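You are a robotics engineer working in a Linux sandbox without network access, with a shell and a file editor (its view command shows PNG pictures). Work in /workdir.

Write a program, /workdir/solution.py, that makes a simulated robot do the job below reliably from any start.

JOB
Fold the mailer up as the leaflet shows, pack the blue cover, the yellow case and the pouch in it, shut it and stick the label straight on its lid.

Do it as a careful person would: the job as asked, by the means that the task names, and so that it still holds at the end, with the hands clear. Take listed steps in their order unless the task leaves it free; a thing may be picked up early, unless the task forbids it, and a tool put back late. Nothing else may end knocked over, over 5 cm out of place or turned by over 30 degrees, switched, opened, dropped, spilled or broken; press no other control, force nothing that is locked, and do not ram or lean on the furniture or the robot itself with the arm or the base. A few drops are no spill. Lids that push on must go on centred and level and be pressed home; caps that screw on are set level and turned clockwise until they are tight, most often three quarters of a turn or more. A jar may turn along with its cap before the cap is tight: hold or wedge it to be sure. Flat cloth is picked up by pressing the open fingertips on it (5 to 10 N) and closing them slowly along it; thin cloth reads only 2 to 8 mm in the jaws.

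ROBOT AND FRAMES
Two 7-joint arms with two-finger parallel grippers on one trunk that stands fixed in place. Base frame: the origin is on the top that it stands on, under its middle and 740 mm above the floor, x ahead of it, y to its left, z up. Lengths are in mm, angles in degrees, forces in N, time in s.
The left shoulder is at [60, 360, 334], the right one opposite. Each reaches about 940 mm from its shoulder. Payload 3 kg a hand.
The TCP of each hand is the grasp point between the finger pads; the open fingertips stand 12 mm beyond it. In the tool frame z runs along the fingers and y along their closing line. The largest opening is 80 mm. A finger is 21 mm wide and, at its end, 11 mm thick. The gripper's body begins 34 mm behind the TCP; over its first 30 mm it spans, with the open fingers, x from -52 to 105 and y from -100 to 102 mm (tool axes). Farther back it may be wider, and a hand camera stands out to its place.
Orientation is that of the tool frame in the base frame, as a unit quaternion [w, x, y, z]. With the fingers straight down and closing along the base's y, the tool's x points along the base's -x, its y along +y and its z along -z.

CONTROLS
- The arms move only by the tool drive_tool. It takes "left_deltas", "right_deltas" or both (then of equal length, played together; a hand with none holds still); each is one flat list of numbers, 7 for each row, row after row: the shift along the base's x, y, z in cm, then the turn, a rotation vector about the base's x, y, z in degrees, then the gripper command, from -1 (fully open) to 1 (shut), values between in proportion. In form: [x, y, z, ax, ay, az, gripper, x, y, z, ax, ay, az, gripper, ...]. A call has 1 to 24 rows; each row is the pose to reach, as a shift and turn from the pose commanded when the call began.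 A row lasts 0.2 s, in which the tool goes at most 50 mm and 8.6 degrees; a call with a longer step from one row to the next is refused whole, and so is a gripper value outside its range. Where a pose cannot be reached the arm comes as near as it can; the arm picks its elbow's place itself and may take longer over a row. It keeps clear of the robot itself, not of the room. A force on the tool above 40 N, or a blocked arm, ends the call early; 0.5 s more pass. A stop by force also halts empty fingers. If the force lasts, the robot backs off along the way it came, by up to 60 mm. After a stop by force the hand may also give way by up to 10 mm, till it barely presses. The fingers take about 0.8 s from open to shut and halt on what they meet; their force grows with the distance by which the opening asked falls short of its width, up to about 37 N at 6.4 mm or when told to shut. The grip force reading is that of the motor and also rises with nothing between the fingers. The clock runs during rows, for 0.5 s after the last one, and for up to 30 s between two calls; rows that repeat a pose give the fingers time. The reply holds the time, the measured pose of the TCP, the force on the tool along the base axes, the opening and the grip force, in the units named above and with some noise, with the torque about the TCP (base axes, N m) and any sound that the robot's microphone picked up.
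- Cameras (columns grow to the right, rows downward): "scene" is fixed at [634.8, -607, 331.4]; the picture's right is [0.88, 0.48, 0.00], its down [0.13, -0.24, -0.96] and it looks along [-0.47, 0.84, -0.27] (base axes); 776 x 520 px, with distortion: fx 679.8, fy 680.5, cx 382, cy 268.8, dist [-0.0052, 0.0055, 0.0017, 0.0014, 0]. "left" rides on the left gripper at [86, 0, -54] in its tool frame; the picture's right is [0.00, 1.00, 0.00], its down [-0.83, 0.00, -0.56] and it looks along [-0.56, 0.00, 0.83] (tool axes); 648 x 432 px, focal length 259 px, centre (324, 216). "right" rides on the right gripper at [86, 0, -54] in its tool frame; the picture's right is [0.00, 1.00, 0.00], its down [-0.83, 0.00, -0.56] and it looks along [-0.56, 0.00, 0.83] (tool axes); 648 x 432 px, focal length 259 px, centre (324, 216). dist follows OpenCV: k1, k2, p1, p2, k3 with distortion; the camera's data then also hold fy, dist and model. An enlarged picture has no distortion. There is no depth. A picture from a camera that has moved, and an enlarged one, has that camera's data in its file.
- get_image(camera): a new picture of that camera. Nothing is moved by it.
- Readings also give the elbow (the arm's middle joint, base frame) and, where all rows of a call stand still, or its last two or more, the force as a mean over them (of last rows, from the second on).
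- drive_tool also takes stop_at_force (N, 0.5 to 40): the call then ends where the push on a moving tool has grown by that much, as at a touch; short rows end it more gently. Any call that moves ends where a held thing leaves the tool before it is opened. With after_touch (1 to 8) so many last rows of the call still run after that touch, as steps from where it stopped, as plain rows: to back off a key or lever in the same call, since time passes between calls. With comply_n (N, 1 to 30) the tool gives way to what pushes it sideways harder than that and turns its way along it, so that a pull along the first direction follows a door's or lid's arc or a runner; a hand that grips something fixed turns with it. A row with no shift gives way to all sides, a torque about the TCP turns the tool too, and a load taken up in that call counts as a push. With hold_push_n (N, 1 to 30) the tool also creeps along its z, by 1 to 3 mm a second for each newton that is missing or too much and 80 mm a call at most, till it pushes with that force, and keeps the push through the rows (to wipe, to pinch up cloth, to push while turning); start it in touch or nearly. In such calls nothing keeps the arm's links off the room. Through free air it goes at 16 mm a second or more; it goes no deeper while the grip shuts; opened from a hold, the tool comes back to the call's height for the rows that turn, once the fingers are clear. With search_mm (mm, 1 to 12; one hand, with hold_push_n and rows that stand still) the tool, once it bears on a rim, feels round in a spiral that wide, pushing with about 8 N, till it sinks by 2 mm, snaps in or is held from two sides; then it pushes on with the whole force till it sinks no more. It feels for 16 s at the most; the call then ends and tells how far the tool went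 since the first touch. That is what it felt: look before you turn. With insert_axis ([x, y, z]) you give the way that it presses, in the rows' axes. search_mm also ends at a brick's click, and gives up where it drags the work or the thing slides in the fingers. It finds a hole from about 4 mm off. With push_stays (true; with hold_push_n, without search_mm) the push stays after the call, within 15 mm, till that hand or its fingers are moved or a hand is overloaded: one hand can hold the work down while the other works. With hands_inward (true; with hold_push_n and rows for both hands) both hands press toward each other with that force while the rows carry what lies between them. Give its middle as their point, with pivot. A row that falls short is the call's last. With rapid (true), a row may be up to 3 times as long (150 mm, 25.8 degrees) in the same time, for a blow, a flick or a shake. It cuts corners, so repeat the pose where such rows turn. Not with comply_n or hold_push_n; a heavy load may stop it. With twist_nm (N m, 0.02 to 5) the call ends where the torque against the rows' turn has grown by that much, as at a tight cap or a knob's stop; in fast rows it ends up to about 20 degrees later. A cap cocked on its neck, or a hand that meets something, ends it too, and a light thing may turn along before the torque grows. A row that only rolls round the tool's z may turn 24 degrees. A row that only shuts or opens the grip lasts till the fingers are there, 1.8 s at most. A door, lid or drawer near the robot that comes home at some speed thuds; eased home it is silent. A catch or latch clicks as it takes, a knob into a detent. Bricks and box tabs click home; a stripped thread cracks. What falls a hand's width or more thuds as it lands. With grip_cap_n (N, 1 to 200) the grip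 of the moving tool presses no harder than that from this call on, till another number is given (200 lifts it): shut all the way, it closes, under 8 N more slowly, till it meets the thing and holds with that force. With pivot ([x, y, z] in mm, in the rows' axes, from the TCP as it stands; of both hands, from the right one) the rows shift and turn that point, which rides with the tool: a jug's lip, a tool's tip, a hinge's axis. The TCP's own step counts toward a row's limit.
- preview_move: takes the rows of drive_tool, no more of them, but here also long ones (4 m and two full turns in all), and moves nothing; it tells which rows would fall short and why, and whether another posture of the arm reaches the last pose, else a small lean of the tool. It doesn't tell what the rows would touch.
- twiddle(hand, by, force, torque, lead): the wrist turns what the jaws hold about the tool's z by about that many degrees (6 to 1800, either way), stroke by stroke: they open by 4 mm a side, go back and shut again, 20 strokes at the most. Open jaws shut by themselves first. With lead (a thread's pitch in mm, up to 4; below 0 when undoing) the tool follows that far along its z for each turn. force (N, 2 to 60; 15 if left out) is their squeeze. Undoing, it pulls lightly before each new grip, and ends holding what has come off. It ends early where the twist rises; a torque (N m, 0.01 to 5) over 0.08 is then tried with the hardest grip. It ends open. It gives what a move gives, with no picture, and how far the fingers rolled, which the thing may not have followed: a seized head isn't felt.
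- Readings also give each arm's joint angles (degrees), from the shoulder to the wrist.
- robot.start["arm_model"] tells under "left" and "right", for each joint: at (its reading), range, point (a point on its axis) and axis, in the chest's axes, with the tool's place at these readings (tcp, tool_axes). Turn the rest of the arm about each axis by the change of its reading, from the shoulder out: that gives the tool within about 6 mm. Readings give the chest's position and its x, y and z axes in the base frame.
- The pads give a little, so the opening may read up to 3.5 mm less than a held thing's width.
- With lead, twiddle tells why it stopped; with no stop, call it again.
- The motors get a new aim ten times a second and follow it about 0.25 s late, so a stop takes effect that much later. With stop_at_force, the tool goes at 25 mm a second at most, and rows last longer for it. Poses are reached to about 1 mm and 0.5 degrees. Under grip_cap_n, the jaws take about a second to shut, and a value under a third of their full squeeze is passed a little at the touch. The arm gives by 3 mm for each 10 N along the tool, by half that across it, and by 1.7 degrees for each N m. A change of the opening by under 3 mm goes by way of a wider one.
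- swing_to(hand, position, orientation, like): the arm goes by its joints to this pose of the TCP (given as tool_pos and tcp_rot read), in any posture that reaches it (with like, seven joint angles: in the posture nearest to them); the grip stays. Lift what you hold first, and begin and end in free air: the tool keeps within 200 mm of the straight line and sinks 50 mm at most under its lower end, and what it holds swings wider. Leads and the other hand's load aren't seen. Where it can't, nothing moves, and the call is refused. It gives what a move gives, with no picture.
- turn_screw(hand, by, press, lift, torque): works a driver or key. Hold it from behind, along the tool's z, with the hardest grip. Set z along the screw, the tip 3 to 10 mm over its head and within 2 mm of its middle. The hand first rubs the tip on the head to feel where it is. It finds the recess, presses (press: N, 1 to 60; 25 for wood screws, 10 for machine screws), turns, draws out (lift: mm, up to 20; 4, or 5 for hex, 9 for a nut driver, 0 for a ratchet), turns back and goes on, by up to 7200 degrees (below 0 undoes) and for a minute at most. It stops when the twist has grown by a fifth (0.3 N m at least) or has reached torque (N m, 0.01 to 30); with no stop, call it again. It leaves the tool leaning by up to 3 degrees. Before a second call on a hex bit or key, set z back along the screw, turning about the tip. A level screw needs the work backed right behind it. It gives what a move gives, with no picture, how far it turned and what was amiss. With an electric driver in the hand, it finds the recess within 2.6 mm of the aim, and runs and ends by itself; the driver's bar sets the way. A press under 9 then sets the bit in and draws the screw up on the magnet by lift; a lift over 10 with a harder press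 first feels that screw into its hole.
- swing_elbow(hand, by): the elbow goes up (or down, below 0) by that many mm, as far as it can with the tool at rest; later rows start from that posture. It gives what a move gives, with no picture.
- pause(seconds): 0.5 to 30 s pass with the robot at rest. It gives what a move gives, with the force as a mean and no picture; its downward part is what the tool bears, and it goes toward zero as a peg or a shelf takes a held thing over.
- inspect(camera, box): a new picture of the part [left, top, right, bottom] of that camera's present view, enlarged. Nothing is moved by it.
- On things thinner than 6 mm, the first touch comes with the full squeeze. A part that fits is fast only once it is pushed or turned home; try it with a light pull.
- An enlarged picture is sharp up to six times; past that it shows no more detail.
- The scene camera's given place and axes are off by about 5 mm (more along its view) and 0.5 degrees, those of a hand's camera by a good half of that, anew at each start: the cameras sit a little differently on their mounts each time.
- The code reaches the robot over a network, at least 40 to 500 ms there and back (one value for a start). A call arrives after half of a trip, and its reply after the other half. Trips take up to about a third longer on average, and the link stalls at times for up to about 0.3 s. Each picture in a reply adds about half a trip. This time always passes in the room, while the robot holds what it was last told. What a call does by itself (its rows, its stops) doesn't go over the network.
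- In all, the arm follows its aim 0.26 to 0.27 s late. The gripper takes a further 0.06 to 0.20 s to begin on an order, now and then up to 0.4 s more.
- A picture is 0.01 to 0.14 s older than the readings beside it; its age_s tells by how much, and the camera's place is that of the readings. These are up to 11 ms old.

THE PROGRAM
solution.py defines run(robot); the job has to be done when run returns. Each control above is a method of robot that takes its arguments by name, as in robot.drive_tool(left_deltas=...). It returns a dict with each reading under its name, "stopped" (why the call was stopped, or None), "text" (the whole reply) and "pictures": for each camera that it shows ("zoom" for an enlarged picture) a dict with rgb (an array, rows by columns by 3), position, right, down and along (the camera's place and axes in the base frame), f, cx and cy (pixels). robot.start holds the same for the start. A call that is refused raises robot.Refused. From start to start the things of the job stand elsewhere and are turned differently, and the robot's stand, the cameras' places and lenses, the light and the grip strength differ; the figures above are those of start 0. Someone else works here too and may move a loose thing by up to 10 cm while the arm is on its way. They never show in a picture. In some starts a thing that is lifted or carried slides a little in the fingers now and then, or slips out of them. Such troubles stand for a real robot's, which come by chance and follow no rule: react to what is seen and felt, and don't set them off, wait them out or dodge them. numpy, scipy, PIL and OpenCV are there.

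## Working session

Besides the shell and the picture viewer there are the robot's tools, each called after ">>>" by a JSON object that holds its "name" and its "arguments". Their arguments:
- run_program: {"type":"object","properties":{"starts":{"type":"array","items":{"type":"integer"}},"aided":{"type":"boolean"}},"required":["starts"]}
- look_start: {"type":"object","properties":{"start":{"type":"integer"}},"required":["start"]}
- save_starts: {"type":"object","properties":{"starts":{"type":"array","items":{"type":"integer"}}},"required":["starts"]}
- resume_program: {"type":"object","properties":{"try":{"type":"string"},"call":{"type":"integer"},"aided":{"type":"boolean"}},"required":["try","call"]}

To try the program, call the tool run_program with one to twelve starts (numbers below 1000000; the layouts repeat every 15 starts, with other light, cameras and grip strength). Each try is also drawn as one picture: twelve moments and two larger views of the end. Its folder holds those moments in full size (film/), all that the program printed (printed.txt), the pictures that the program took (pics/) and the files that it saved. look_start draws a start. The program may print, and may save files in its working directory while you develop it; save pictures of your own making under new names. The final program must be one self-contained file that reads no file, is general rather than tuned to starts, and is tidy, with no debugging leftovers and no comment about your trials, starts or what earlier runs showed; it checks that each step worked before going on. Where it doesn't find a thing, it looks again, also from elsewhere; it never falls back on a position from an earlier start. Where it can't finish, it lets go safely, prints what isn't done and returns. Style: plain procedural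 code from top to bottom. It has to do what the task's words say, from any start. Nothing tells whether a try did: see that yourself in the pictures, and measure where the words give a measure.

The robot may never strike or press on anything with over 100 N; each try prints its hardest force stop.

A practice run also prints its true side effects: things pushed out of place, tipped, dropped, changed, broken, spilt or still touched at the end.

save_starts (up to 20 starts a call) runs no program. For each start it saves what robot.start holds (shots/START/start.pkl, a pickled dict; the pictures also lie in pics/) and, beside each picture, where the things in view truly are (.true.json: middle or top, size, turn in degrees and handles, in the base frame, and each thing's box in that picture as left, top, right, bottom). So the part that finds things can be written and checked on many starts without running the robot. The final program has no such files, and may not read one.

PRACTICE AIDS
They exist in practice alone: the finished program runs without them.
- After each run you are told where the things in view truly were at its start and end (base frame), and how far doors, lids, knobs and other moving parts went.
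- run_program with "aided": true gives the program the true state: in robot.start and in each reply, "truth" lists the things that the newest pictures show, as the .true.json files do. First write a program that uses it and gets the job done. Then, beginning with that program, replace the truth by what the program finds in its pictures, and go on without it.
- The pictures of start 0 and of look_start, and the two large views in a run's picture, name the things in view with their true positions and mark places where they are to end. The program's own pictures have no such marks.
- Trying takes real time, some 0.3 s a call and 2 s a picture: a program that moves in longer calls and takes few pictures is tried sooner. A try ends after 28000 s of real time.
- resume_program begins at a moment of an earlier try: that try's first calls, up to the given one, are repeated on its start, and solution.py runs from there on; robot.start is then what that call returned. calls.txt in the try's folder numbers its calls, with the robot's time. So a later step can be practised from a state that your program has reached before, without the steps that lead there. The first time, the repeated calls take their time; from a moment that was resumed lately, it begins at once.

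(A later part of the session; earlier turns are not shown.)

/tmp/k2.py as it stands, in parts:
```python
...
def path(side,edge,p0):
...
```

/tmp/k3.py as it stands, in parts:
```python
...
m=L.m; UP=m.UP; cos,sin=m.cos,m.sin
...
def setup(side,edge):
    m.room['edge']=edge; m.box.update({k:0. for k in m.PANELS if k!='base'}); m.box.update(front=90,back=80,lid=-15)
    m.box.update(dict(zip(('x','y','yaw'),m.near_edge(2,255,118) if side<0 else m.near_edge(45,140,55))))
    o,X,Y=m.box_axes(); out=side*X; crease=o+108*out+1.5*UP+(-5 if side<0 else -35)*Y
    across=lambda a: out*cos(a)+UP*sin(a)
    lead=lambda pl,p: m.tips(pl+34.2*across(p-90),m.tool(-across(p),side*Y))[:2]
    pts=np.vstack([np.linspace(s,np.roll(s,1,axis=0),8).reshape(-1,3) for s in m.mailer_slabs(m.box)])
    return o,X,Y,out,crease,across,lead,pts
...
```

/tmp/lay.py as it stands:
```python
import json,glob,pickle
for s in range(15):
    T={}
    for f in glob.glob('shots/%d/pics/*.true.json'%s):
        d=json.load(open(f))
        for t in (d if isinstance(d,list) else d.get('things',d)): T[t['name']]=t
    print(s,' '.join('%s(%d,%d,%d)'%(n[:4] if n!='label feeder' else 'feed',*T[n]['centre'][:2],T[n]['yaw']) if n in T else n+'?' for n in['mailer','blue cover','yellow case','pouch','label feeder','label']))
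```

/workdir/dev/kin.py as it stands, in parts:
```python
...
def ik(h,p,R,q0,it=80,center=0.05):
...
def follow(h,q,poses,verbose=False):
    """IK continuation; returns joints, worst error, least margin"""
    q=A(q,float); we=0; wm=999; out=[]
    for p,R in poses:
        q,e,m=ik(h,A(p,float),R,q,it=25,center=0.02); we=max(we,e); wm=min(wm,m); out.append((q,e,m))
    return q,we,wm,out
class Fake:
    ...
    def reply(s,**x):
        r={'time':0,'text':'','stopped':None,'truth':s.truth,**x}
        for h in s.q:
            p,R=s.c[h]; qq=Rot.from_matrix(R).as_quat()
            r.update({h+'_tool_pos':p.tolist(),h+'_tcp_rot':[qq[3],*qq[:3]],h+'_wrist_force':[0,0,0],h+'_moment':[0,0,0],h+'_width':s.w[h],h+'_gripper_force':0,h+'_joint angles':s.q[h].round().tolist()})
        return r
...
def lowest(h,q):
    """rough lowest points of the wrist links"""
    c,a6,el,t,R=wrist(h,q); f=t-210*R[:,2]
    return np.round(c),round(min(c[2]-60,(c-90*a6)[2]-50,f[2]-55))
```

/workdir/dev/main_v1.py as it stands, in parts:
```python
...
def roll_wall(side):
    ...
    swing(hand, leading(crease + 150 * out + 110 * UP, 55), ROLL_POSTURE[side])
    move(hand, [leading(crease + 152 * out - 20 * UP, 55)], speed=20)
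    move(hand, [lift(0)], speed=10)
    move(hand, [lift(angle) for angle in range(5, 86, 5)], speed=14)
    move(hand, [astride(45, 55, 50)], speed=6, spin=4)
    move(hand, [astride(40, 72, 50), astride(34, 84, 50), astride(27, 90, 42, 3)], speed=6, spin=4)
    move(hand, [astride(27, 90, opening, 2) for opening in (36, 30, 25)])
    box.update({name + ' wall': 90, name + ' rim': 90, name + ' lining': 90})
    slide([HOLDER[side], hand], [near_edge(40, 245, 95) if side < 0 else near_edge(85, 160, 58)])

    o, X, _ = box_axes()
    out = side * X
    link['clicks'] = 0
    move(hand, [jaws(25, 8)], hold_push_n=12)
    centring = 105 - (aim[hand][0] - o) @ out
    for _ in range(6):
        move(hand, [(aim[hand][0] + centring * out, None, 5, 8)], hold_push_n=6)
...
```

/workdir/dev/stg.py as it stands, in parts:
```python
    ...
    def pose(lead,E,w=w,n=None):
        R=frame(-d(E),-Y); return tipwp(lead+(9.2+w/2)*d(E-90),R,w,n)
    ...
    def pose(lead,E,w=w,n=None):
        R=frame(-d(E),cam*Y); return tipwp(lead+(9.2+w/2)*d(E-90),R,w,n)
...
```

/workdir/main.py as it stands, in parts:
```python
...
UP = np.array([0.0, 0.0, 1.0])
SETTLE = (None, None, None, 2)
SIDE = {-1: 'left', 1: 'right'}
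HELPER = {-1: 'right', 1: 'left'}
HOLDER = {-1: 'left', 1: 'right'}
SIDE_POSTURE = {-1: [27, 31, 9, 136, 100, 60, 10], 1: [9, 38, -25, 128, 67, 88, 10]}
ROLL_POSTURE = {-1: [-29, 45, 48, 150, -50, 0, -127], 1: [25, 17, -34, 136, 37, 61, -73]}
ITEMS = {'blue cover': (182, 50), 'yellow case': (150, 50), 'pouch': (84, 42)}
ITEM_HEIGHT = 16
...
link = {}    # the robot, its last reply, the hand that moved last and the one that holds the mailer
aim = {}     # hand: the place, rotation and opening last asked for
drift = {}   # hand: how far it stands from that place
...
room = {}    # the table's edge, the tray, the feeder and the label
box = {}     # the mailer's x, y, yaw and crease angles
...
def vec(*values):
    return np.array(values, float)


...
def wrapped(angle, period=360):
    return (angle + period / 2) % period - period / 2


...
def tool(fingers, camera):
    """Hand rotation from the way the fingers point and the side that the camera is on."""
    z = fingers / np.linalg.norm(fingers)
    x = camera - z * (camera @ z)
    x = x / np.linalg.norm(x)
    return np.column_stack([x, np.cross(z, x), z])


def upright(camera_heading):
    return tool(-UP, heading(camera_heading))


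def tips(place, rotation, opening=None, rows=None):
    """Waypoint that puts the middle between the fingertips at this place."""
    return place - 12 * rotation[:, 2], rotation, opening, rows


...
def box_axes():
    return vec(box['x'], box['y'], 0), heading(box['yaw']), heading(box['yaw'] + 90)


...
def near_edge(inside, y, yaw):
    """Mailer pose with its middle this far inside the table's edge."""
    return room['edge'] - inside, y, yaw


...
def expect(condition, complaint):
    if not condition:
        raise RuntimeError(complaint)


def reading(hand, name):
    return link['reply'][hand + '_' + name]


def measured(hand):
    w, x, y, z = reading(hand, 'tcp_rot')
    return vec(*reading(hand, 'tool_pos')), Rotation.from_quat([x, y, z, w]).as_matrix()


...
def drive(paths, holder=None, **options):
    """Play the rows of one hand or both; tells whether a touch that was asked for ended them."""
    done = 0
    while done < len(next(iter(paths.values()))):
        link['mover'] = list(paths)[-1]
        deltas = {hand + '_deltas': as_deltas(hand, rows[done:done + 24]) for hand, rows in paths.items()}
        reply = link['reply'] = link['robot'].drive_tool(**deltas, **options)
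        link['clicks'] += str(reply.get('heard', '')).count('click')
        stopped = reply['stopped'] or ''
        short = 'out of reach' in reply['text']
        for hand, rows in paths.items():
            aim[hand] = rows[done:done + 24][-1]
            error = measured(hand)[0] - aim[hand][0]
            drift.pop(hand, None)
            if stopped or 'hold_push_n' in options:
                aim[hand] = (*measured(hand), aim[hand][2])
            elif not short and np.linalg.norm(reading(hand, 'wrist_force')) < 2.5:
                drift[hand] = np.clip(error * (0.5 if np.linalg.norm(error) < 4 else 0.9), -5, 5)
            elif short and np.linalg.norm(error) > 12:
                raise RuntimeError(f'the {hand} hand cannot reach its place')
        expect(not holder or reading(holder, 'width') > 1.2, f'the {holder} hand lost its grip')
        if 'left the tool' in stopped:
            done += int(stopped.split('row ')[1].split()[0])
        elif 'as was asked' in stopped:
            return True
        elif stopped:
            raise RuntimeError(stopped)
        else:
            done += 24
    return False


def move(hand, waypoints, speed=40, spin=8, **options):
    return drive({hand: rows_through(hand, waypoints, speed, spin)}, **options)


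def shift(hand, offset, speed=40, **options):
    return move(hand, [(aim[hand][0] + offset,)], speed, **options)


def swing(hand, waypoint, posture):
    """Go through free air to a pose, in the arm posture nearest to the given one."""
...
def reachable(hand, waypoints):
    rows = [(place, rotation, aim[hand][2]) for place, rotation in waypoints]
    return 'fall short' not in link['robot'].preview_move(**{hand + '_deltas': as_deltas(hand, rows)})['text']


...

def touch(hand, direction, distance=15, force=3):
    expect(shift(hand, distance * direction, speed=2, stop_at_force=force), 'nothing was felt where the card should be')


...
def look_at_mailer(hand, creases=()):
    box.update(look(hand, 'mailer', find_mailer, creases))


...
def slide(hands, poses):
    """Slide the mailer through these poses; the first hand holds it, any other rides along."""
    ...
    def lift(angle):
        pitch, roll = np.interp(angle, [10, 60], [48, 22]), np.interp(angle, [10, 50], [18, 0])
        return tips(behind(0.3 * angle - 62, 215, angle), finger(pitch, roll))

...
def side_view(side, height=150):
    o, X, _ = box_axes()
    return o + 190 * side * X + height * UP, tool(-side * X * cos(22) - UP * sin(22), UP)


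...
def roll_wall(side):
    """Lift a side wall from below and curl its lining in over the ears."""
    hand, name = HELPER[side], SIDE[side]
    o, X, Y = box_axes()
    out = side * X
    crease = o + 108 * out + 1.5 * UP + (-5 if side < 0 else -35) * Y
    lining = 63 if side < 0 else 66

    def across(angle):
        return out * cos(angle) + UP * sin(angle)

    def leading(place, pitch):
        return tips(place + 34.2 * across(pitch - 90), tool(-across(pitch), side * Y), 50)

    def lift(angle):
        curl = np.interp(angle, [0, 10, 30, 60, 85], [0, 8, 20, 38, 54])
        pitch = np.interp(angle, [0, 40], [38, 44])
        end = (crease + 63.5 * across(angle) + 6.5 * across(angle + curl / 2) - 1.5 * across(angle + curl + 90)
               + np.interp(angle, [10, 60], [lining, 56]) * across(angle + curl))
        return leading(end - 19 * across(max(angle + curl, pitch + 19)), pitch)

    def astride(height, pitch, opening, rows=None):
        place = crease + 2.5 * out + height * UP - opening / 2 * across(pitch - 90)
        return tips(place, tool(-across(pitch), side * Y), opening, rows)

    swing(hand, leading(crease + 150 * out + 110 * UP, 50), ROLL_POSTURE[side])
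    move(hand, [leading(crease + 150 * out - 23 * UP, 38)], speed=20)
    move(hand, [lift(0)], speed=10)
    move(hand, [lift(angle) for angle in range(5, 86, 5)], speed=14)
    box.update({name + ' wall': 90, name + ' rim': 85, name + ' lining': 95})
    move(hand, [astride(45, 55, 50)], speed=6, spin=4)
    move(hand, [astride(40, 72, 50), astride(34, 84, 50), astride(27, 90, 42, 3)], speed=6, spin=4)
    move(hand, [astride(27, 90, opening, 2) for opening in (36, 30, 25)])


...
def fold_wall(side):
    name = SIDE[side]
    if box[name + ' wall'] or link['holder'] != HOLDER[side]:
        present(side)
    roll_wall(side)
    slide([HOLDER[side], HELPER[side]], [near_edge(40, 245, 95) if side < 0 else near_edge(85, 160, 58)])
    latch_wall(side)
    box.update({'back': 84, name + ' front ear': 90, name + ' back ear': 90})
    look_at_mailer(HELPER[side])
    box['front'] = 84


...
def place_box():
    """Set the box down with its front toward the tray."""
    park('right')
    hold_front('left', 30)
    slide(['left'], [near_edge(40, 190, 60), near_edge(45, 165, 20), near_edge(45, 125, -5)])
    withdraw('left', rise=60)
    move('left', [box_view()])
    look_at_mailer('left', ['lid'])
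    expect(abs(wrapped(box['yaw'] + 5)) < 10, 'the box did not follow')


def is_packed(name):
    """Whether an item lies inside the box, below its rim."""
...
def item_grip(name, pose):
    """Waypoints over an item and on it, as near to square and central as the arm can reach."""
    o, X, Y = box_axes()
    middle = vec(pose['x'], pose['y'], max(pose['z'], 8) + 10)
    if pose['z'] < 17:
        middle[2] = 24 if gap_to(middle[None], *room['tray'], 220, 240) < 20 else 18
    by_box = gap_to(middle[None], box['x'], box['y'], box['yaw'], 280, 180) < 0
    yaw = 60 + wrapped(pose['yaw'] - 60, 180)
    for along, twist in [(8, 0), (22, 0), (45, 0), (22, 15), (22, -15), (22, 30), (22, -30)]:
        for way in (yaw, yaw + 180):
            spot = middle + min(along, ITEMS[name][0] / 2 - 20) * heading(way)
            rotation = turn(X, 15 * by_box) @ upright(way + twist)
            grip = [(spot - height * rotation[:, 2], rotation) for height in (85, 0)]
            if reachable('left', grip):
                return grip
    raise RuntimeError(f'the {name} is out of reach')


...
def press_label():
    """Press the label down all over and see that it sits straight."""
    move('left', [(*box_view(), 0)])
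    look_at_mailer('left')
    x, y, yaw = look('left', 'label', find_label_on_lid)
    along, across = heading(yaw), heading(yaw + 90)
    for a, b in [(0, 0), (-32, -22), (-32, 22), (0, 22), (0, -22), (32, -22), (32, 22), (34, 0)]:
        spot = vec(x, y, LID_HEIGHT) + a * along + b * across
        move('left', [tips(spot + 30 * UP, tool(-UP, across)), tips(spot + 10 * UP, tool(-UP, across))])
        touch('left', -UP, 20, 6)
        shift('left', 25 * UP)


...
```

```bash
cd /workdir; grep -A8 '^\[115 ' runs/064_start4/log.txt | cut -c1-330; grep -A6 '^\[14[3-5] ' runs/064_start4/log.txt | cut -c1-250 | head -12; python3 /tmp/lay.py
```

```text
[115 t254] roll_wall:895 |R 441,187,64 F0,-0,2 w59.8 !STOP stopped in row 11 (right hand): the force on the tool passed its limit at 43 N (the readings are from after the stop); the commanded pose is now the measured one   M394,259,118 f88 b60 lfe89 lbe92 lw90 lr21 ll87 
# PRINT Could not roll the left wall in: stopped in row 11 (right hand): the force on the tool passed its limit at 43 N (the readings are from after the stop); the commanded pose is now the measured one.
[116 t256] back_off:1255 |R 444,183,132 F0,-0,0 w67.3 !REACH q15,45,46,100,-36,50,-132 right hand out of reach, approached as far as the arm can: row 6 (row 6: the arm would meet the other arm; short by 29.0   M394,258,117 f88 lfe86 lbe78 lw49 lr20 ll52 
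# PRINT The right hand could not back off: the right hand cannot reach its place.
[117 t258] slide:626 |L 411,357,49 F-0,0,1 w2.5 !REACH q42,15,-36,156,87,24,-139 left hand out of reach, approached as far as the arm can: row 2 (row 2: the arm would meet the other arm; short by 5.0 m   M394,258,117 f88 lfe86 lbe78 lw49 lr20 ll52 
[118 t259] present:663 |L 411,357,49 F1,-1,3 w2.5   M394,258,117 f88 lfe86 lbe78 lw49 lr20 ll52 
[119 t260] present:663 |L 411,357,49 F0,0,3 w2.5   M394,258,117 f88 lfe86 lbe78 lw49 lr20 ll52 
[120 t262] roll_wall:889 swing |R 531,2,99 F0,-1,0 w67.3 q-37,72,68,116,-40,40,-161   M394,258,117 f88 b60 lw38 lr14 ll39 
[121 t264] roll_wall:890 |R 530,6,-42 F-0,0,0 w49.4   M394,258,117 f88 b60 lw38 lr14 ll39 
[143 t350] latch_wall:907 |l F-0,-4,5 |R 371,151,58 F-2,4,9 w36.8   M357,241,96 f88 b69 lfe89 lbe89 lw89 lr16 ll110 
[144 t354] latch_wall:909 |l F1,-3,3 |R 371,151,57 F-6,-6,28 w36.2   M357,241,96 f88 b69 lfe89 lbe90 lw90 lr17 ll111 
[145 t357] latch_wall:913 |l F2,-3,2 |R 371,151,57 F-4,-6,28 w35.5   M357,241,96 f88 b70 lfe89 lbe89 lw89 lr17 ll112 
[146 t359] latch_wall:915 |R 371,148,115 F-1,-0,-0 w29.6 (left tool)   M356,242,95 tilt1 f88 lfe86 lbe78 lw51 lr19 ll66 
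# REFUSED drive_tool latch_wall:915 row 1 steps farther than a row can; nothing moved
# PRINT Could not roll the left wall in: row 1 steps farther than a row can; nothing moved.
[147 t361] back_off:1255 |R 370,146,147 F-0,-0,0 w55.7 !REACH q15,31,45,117,-31,45,-106 right hand out of reach, approached as far as the arm can: row 5 (row 5: the arm would meet the other arm; short by 28.0   M356,242,95 tilt1 f88 lfe86 lbe78 lw51 
# PRINT The right hand could not back off: the right hand cannot reach its place.
[148 t364] slide:626 |L 414,354,49 F0,0,1 w2.6   M398,254,117 tilt1 f88 l-14 lbe78 lr19 ll66 
0 mail(231,250,97) blue(275,-148,-94) yell(198,-143,-94) pouc(126,-138,-94) feed(137,615,103) labe(174,623,103)
1 mail(221,233,92) blue(115,-141,93) yell(191,-138,93) pouc(264,-134,93) feed(198,627,101) labe(236,634,101)
2 mail(275,225,102) blue(180,-182,89) yell(257,-183,89) pouc(330,-184,89) feed(254,612,123) labe(286,633,123)
3 mail(197,250,84) blue(135,-125,89) yell(212,-126,89) pouc(285,-126,89) feed(153,611,117) labe(187,628,117)
4 mail(219,200,59) blue(314,-185,-93) yell(237,-181,-93) pouc(164,-178,-93) feed(211,549,105) labe(248,559,105)
5 mail(220,238,102) blue(107,-162,90) yell(184,-163,90) pouc(257,-163,90) feed(198,605,60) labe(231,586,60)
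6 mail(218,275,71) blue(127,-148,87) yell(204,-151,87) pouc(277,-155,87) feed(205,595,66) labe(240,579,66)
7 mail(210,211,92) blue(175,-166,78) yell(250,-182,78) pouc(322,-197,78) feed(210,546,97) labe(248,551,97)
8 mail(242,245,103) blue(115,-142,95) yell(192,-134,95) pouc(264,-128,95) label feeder? labe(148,624,63)
9 mail(244,242,92) blue(112,-153,89) yell(189,-154,89) pouc(262,-155,89) feed(203,575,90) labe(241,575,90)
10 mail(229,233,96) blue(265,-143,-88) yell(188,-146,-88) pouc(115,-149,-88) feed(125,619,98) labe(162,624,98)
11 mail(254,264,91) blue(135,-120,88) yell(212,-122,88) pouc(285,-124,88) feed(196,594,101) labe(233,601,101)
12 mail(209,259,81) blue(170,-76,-1) yell(168,-153,-1) pouc(167,-226,-1) feed(187,631,68) labe(222,616,68)
13 mail(256,202,99) blue(108,-155,82) yell(184,-166,82) pouc(256,-176,82) feed(208,637,67) labe(243,623,67)
14 mail(244,265,83) blue(178,-57,-1) yell(176,-134,-1) pouc(175,-207,-1) feed(147,627,68) labe(182,613,68)
```

```bash
cd /workdir; cp main.py dev/main_v4.py; python3 - <<'E'
s=open('main.py').read()
def rep(a,b):
    global s
    assert s.count(a)==1,(s.count(a),a)
    s=s.replace(a,b)
rep("""ROLL_POSTURE = {-1: [-29, 45, 48, 150, -50, 0, -127], 1: [25, 17, -34, 136, 37, 61, -73]}
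""","""ROLL_POSTURE = {-1: [-53, 62, 85, 125, -29, 51, -161], 1: [14, 13, -31, 117, 30, 86, -64]}
""")
rep("""            aim[hand] = rows[done:done + 24][-1]
            error = measured(hand)[0] - aim[hand][0]
            drift.pop(hand, None)
            if stopped or 'hold_push_n' in options:
                aim[hand] = (*measured(hand), aim[hand][2])
            elif not short and np.linalg.norm(reading(hand, 'wrist_force')) < 2.5:
                drift[hand] = np.clip(error * (0.5 if np.linalg.norm(error) < 4 else 0.9), -5, 5)
            elif short and np.linalg.norm(error) > 12:
                raise RuntimeError(f'the {hand} hand cannot reach its place')
        expect(not holder or reading(holder, 'width') > 1.2, f'the {holder} hand lost its grip')
        if 'left the tool' in stopped:
            done += int(stopped.split('row ')[1].split()[0])
        elif 'as was asked' in stopped:
            return True
""","""            aim[hand] = rows[done:done + 24][-1]
            error = measured(hand)[0] - aim[hand][0]
            missed = max(missed, np.linalg.norm(error))
            drift.pop(hand, None)
            if stopped or short or 'hold_push_n' in options:
                aim[hand] = (*measured(hand), aim[hand][2])
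            elif np.linalg.norm(reading(hand, 'wrist_force')) < 2.5:
                drift[hand] = np.clip(error * (0.5 if np.linalg.norm(error) < 4 else 0.9), -5, 5)
        expect(not holder or reading(holder, 'width') > 1.2, f'the {holder} hand lost its grip')
        expect(stopped or not short or missed < 12, 'the hand cannot reach its place')
        if 'left the tool' in stopped:
            done += int(stopped.split('row ')[1].split()[0]) - 1
        elif 'stop_at_force' in options and ('as was asked' in stopped or f'({link["mover"]} hand)' in stopped):
            return True
""")
rep("""        short = 'out of reach' in reply['text']
""","""        short, missed = 'out of reach' in reply['text'], 0
""")
rep("""    lining = 63 if side < 0 else 66

""","""    length, low_pitch = (132.5, 33) if side < 0 else (135, 22)

""")
rep("""        curl = np.interp(angle, [0, 10, 30, 60, 85], [0, 8, 20, 38, 54])
        pitch = np.interp(angle, [0, 40], [38, 44])
        end = (crease + 63.5 * across(angle) + 6.5 * across(angle + curl / 2) - 1.5 * across(angle + curl + 90)
               + np.interp(angle, [10, 60], [lining, 56]) * across(angle + curl))
        return leading(end - 19 * across(max(angle + curl, pitch + 19)), pitch)
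""","""        reach = np.interp(angle, [0, 40, 60, 80, 104], [length - 8, length - 15, 111, 104, 97])
        return leading(crease + reach * across(angle), np.interp(angle, [30, 90], [low_pitch, 44]))
""")
rep("""    swing(hand, leading(crease + 150 * out + 110 * UP, 50), ROLL_POSTURE[side])
    move(hand, [leading(crease + 150 * out - 23 * UP, 38)], speed=20)
    move(hand, [lift(0)], speed=10)
    move(hand, [lift(angle) for angle in range(5, 86, 5)], speed=14)
""","""    if hand == 'right':
        swing(hand, (vec(room['edge'] + 150, -60, 350), upright(270)), [-42, -5, 75, 118, 10, 65, -62])
    swing(hand, leading(crease + 200 * out + 250 * UP, 50), ROLL_POSTURE[side])
    move(hand, [leading(crease + 175 * out + 110 * UP, 40), leading(crease + 155 * out + 20 * UP, low_pitch)])
    move(hand, [leading(crease + 150 * out - 23 * UP, low_pitch)], speed=20)
    move(hand, [lift(-10)], speed=10)
    move(hand, [lift(angle) for angle in range(-4, 105, 6)], speed=14)
""")
rep("""    name = SIDE[side]
    if box[name + ' wall'] or link['holder'] != HOLDER[side]:
""","""    hand, name = HELPER[side], SIDE[side]
    move(hand, [(side_view(side, 280)[0] + 100 * side * box_axes()[1],)])
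    if box[name + ' wall'] or link['holder'] != HOLDER[side]:
""")
rep("""    slide([HOLDER[side], HELPER[side]], [near_edge(40, 245, 95)""","""    slide([HOLDER[side], hand], [near_edge(40, 245, 95)""")
rep("""    look_at_mailer(HELPER[side])
    box['front'] = 84""","""    look_at_mailer(hand)
    box['front'] = 84""")
rep("""    slide(['left'], [near_edge(40, 190, 60), near_edge(45, 165, 20), near_edge(45, 125, -5)])
""","""    detour = [pose for pose in (near_edge(40, 190, 60), near_edge(45, 165, 20)) if pose[2] < box['yaw']]
    slide(['left'], detour + [near_edge(45, 125, -5)])
""")
rep("""            if reachable('left', grip):
""","""            if reachable('left', [(place - vec(7, 7, 0), rotation) for place, _ in grip]):
""")
rep("""    \"\"\"Waypoints over an item and on it, as near to square and central as the arm can reach.\"\"\"""",
"""    \"\"\"Waypoints over an item and on it, as near to square and central as the arm reaches with room to spare.\"\"\"""")
rep("""            look_at_mailer('left', ['lid'])
            if is_packed(name):
""","""            look_at_mailer('left', ['lid'])
            if box['y'] > 165 or abs(wrapped(box['yaw'] + 5)) > 12:
                place_box()
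            if is_packed(name):
""")
rep("""        move('left', [tips(spot + 30 * UP, tool(-UP, across)), tips(spot + 10 * UP, tool(-UP, across))])
        touch('left', -UP, 20, 6)
""","""        move('left', [tips(spot + 30 * UP, tool(-UP, across)), tips(spot + 8 * UP, tool(-UP, across)), SETTLE])
        touch('left', -UP, 18, 6, speed=1.2)
""")
rep("""def touch(hand, direction, distance=15, force=3):
    expect(shift(hand, distance * direction, speed=2, stop_at_force=force), 'nothing was felt where the card should be')
""","""def touch(hand, direction, distance=15, force=3, speed=2):
    expect(shift(hand, distance * direction, speed, stop_at_force=force), 'nothing was felt where the card should be')
""")
open('main.py','w').write(s)
E
cat > solution.py <<'E'
import sys; sys.path.insert(0,'/workdir/dev'); import wrap
def run(robot): wrap.go(robot)
E
python3 -c "import main"; python3 - <<'E'
import sys; sys.path.insert(0,'/workdir/dev')
exec(open('/tmp/k3.py').read().split('for side,h,qs,qr')[0])
for side,h,p0,L in((-1,'right',33,132.5),(1,'left',22,135)):
  for edge in(350,398):
    o,X,Y,out,crease,across,lead,pts=setup(side,edge)
    P=[lead(crease+200*out+250*UP,50),lead(crease+175*out+110*UP,40),lead(crease+155*out+20*UP,p0),lead(crease+150*out-23*UP,p0)]
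    for a in range(-10,105,6): P.append(lead(crease+np.interp(a,[0,40,60,80,104],[L-8,L-15,111,104,97])*across(a),np.interp(a,[30,90],[p0,44])))
    q,e,mm=kin.ik(h,*P[0],m.ROLL_POSTURE[side],center=0); q,we,wm,outs=kin.follow(h,q,P)
    print(side,edge,'err %.1f margin %.0f'%(we,wm),outs[4][0].round(),q.round(), 'wrist low',kin.lowest(h,outs[4][0]))
E
```

```text
-1 350 err 0.0 margin 8 [ -34.   91.   57.  113.  -31.   30. -183.] [ -16.   73.   62.  118.  -39.   20. -151.] wrist low (array([ 477., -164.,   74.]), -52)
-1 398 err 0.0 margin 7 [ -30.   91.   59.  104.  -26.   35. -187.] [ -15.   74.   63.  111.  -33.   26. -158.] wrist low (array([ 524., -161.,   79.]), -46)
1 350 err 0.0 margin 29 [ -0.  57. -13. 105.  48.  89. -83.] [ 13.  16.  -4. 145.  51.  58. -70.] wrist low (array([563., 467., 111.]), -24)
1 398 err 0.0 margin 35 [ -2.  61. -11.  94.  47.  92. -78.] [  9.  21.  -2. 136.  48.  60. -67.] wrist low (array([605., 472., 110.]), -24)
```

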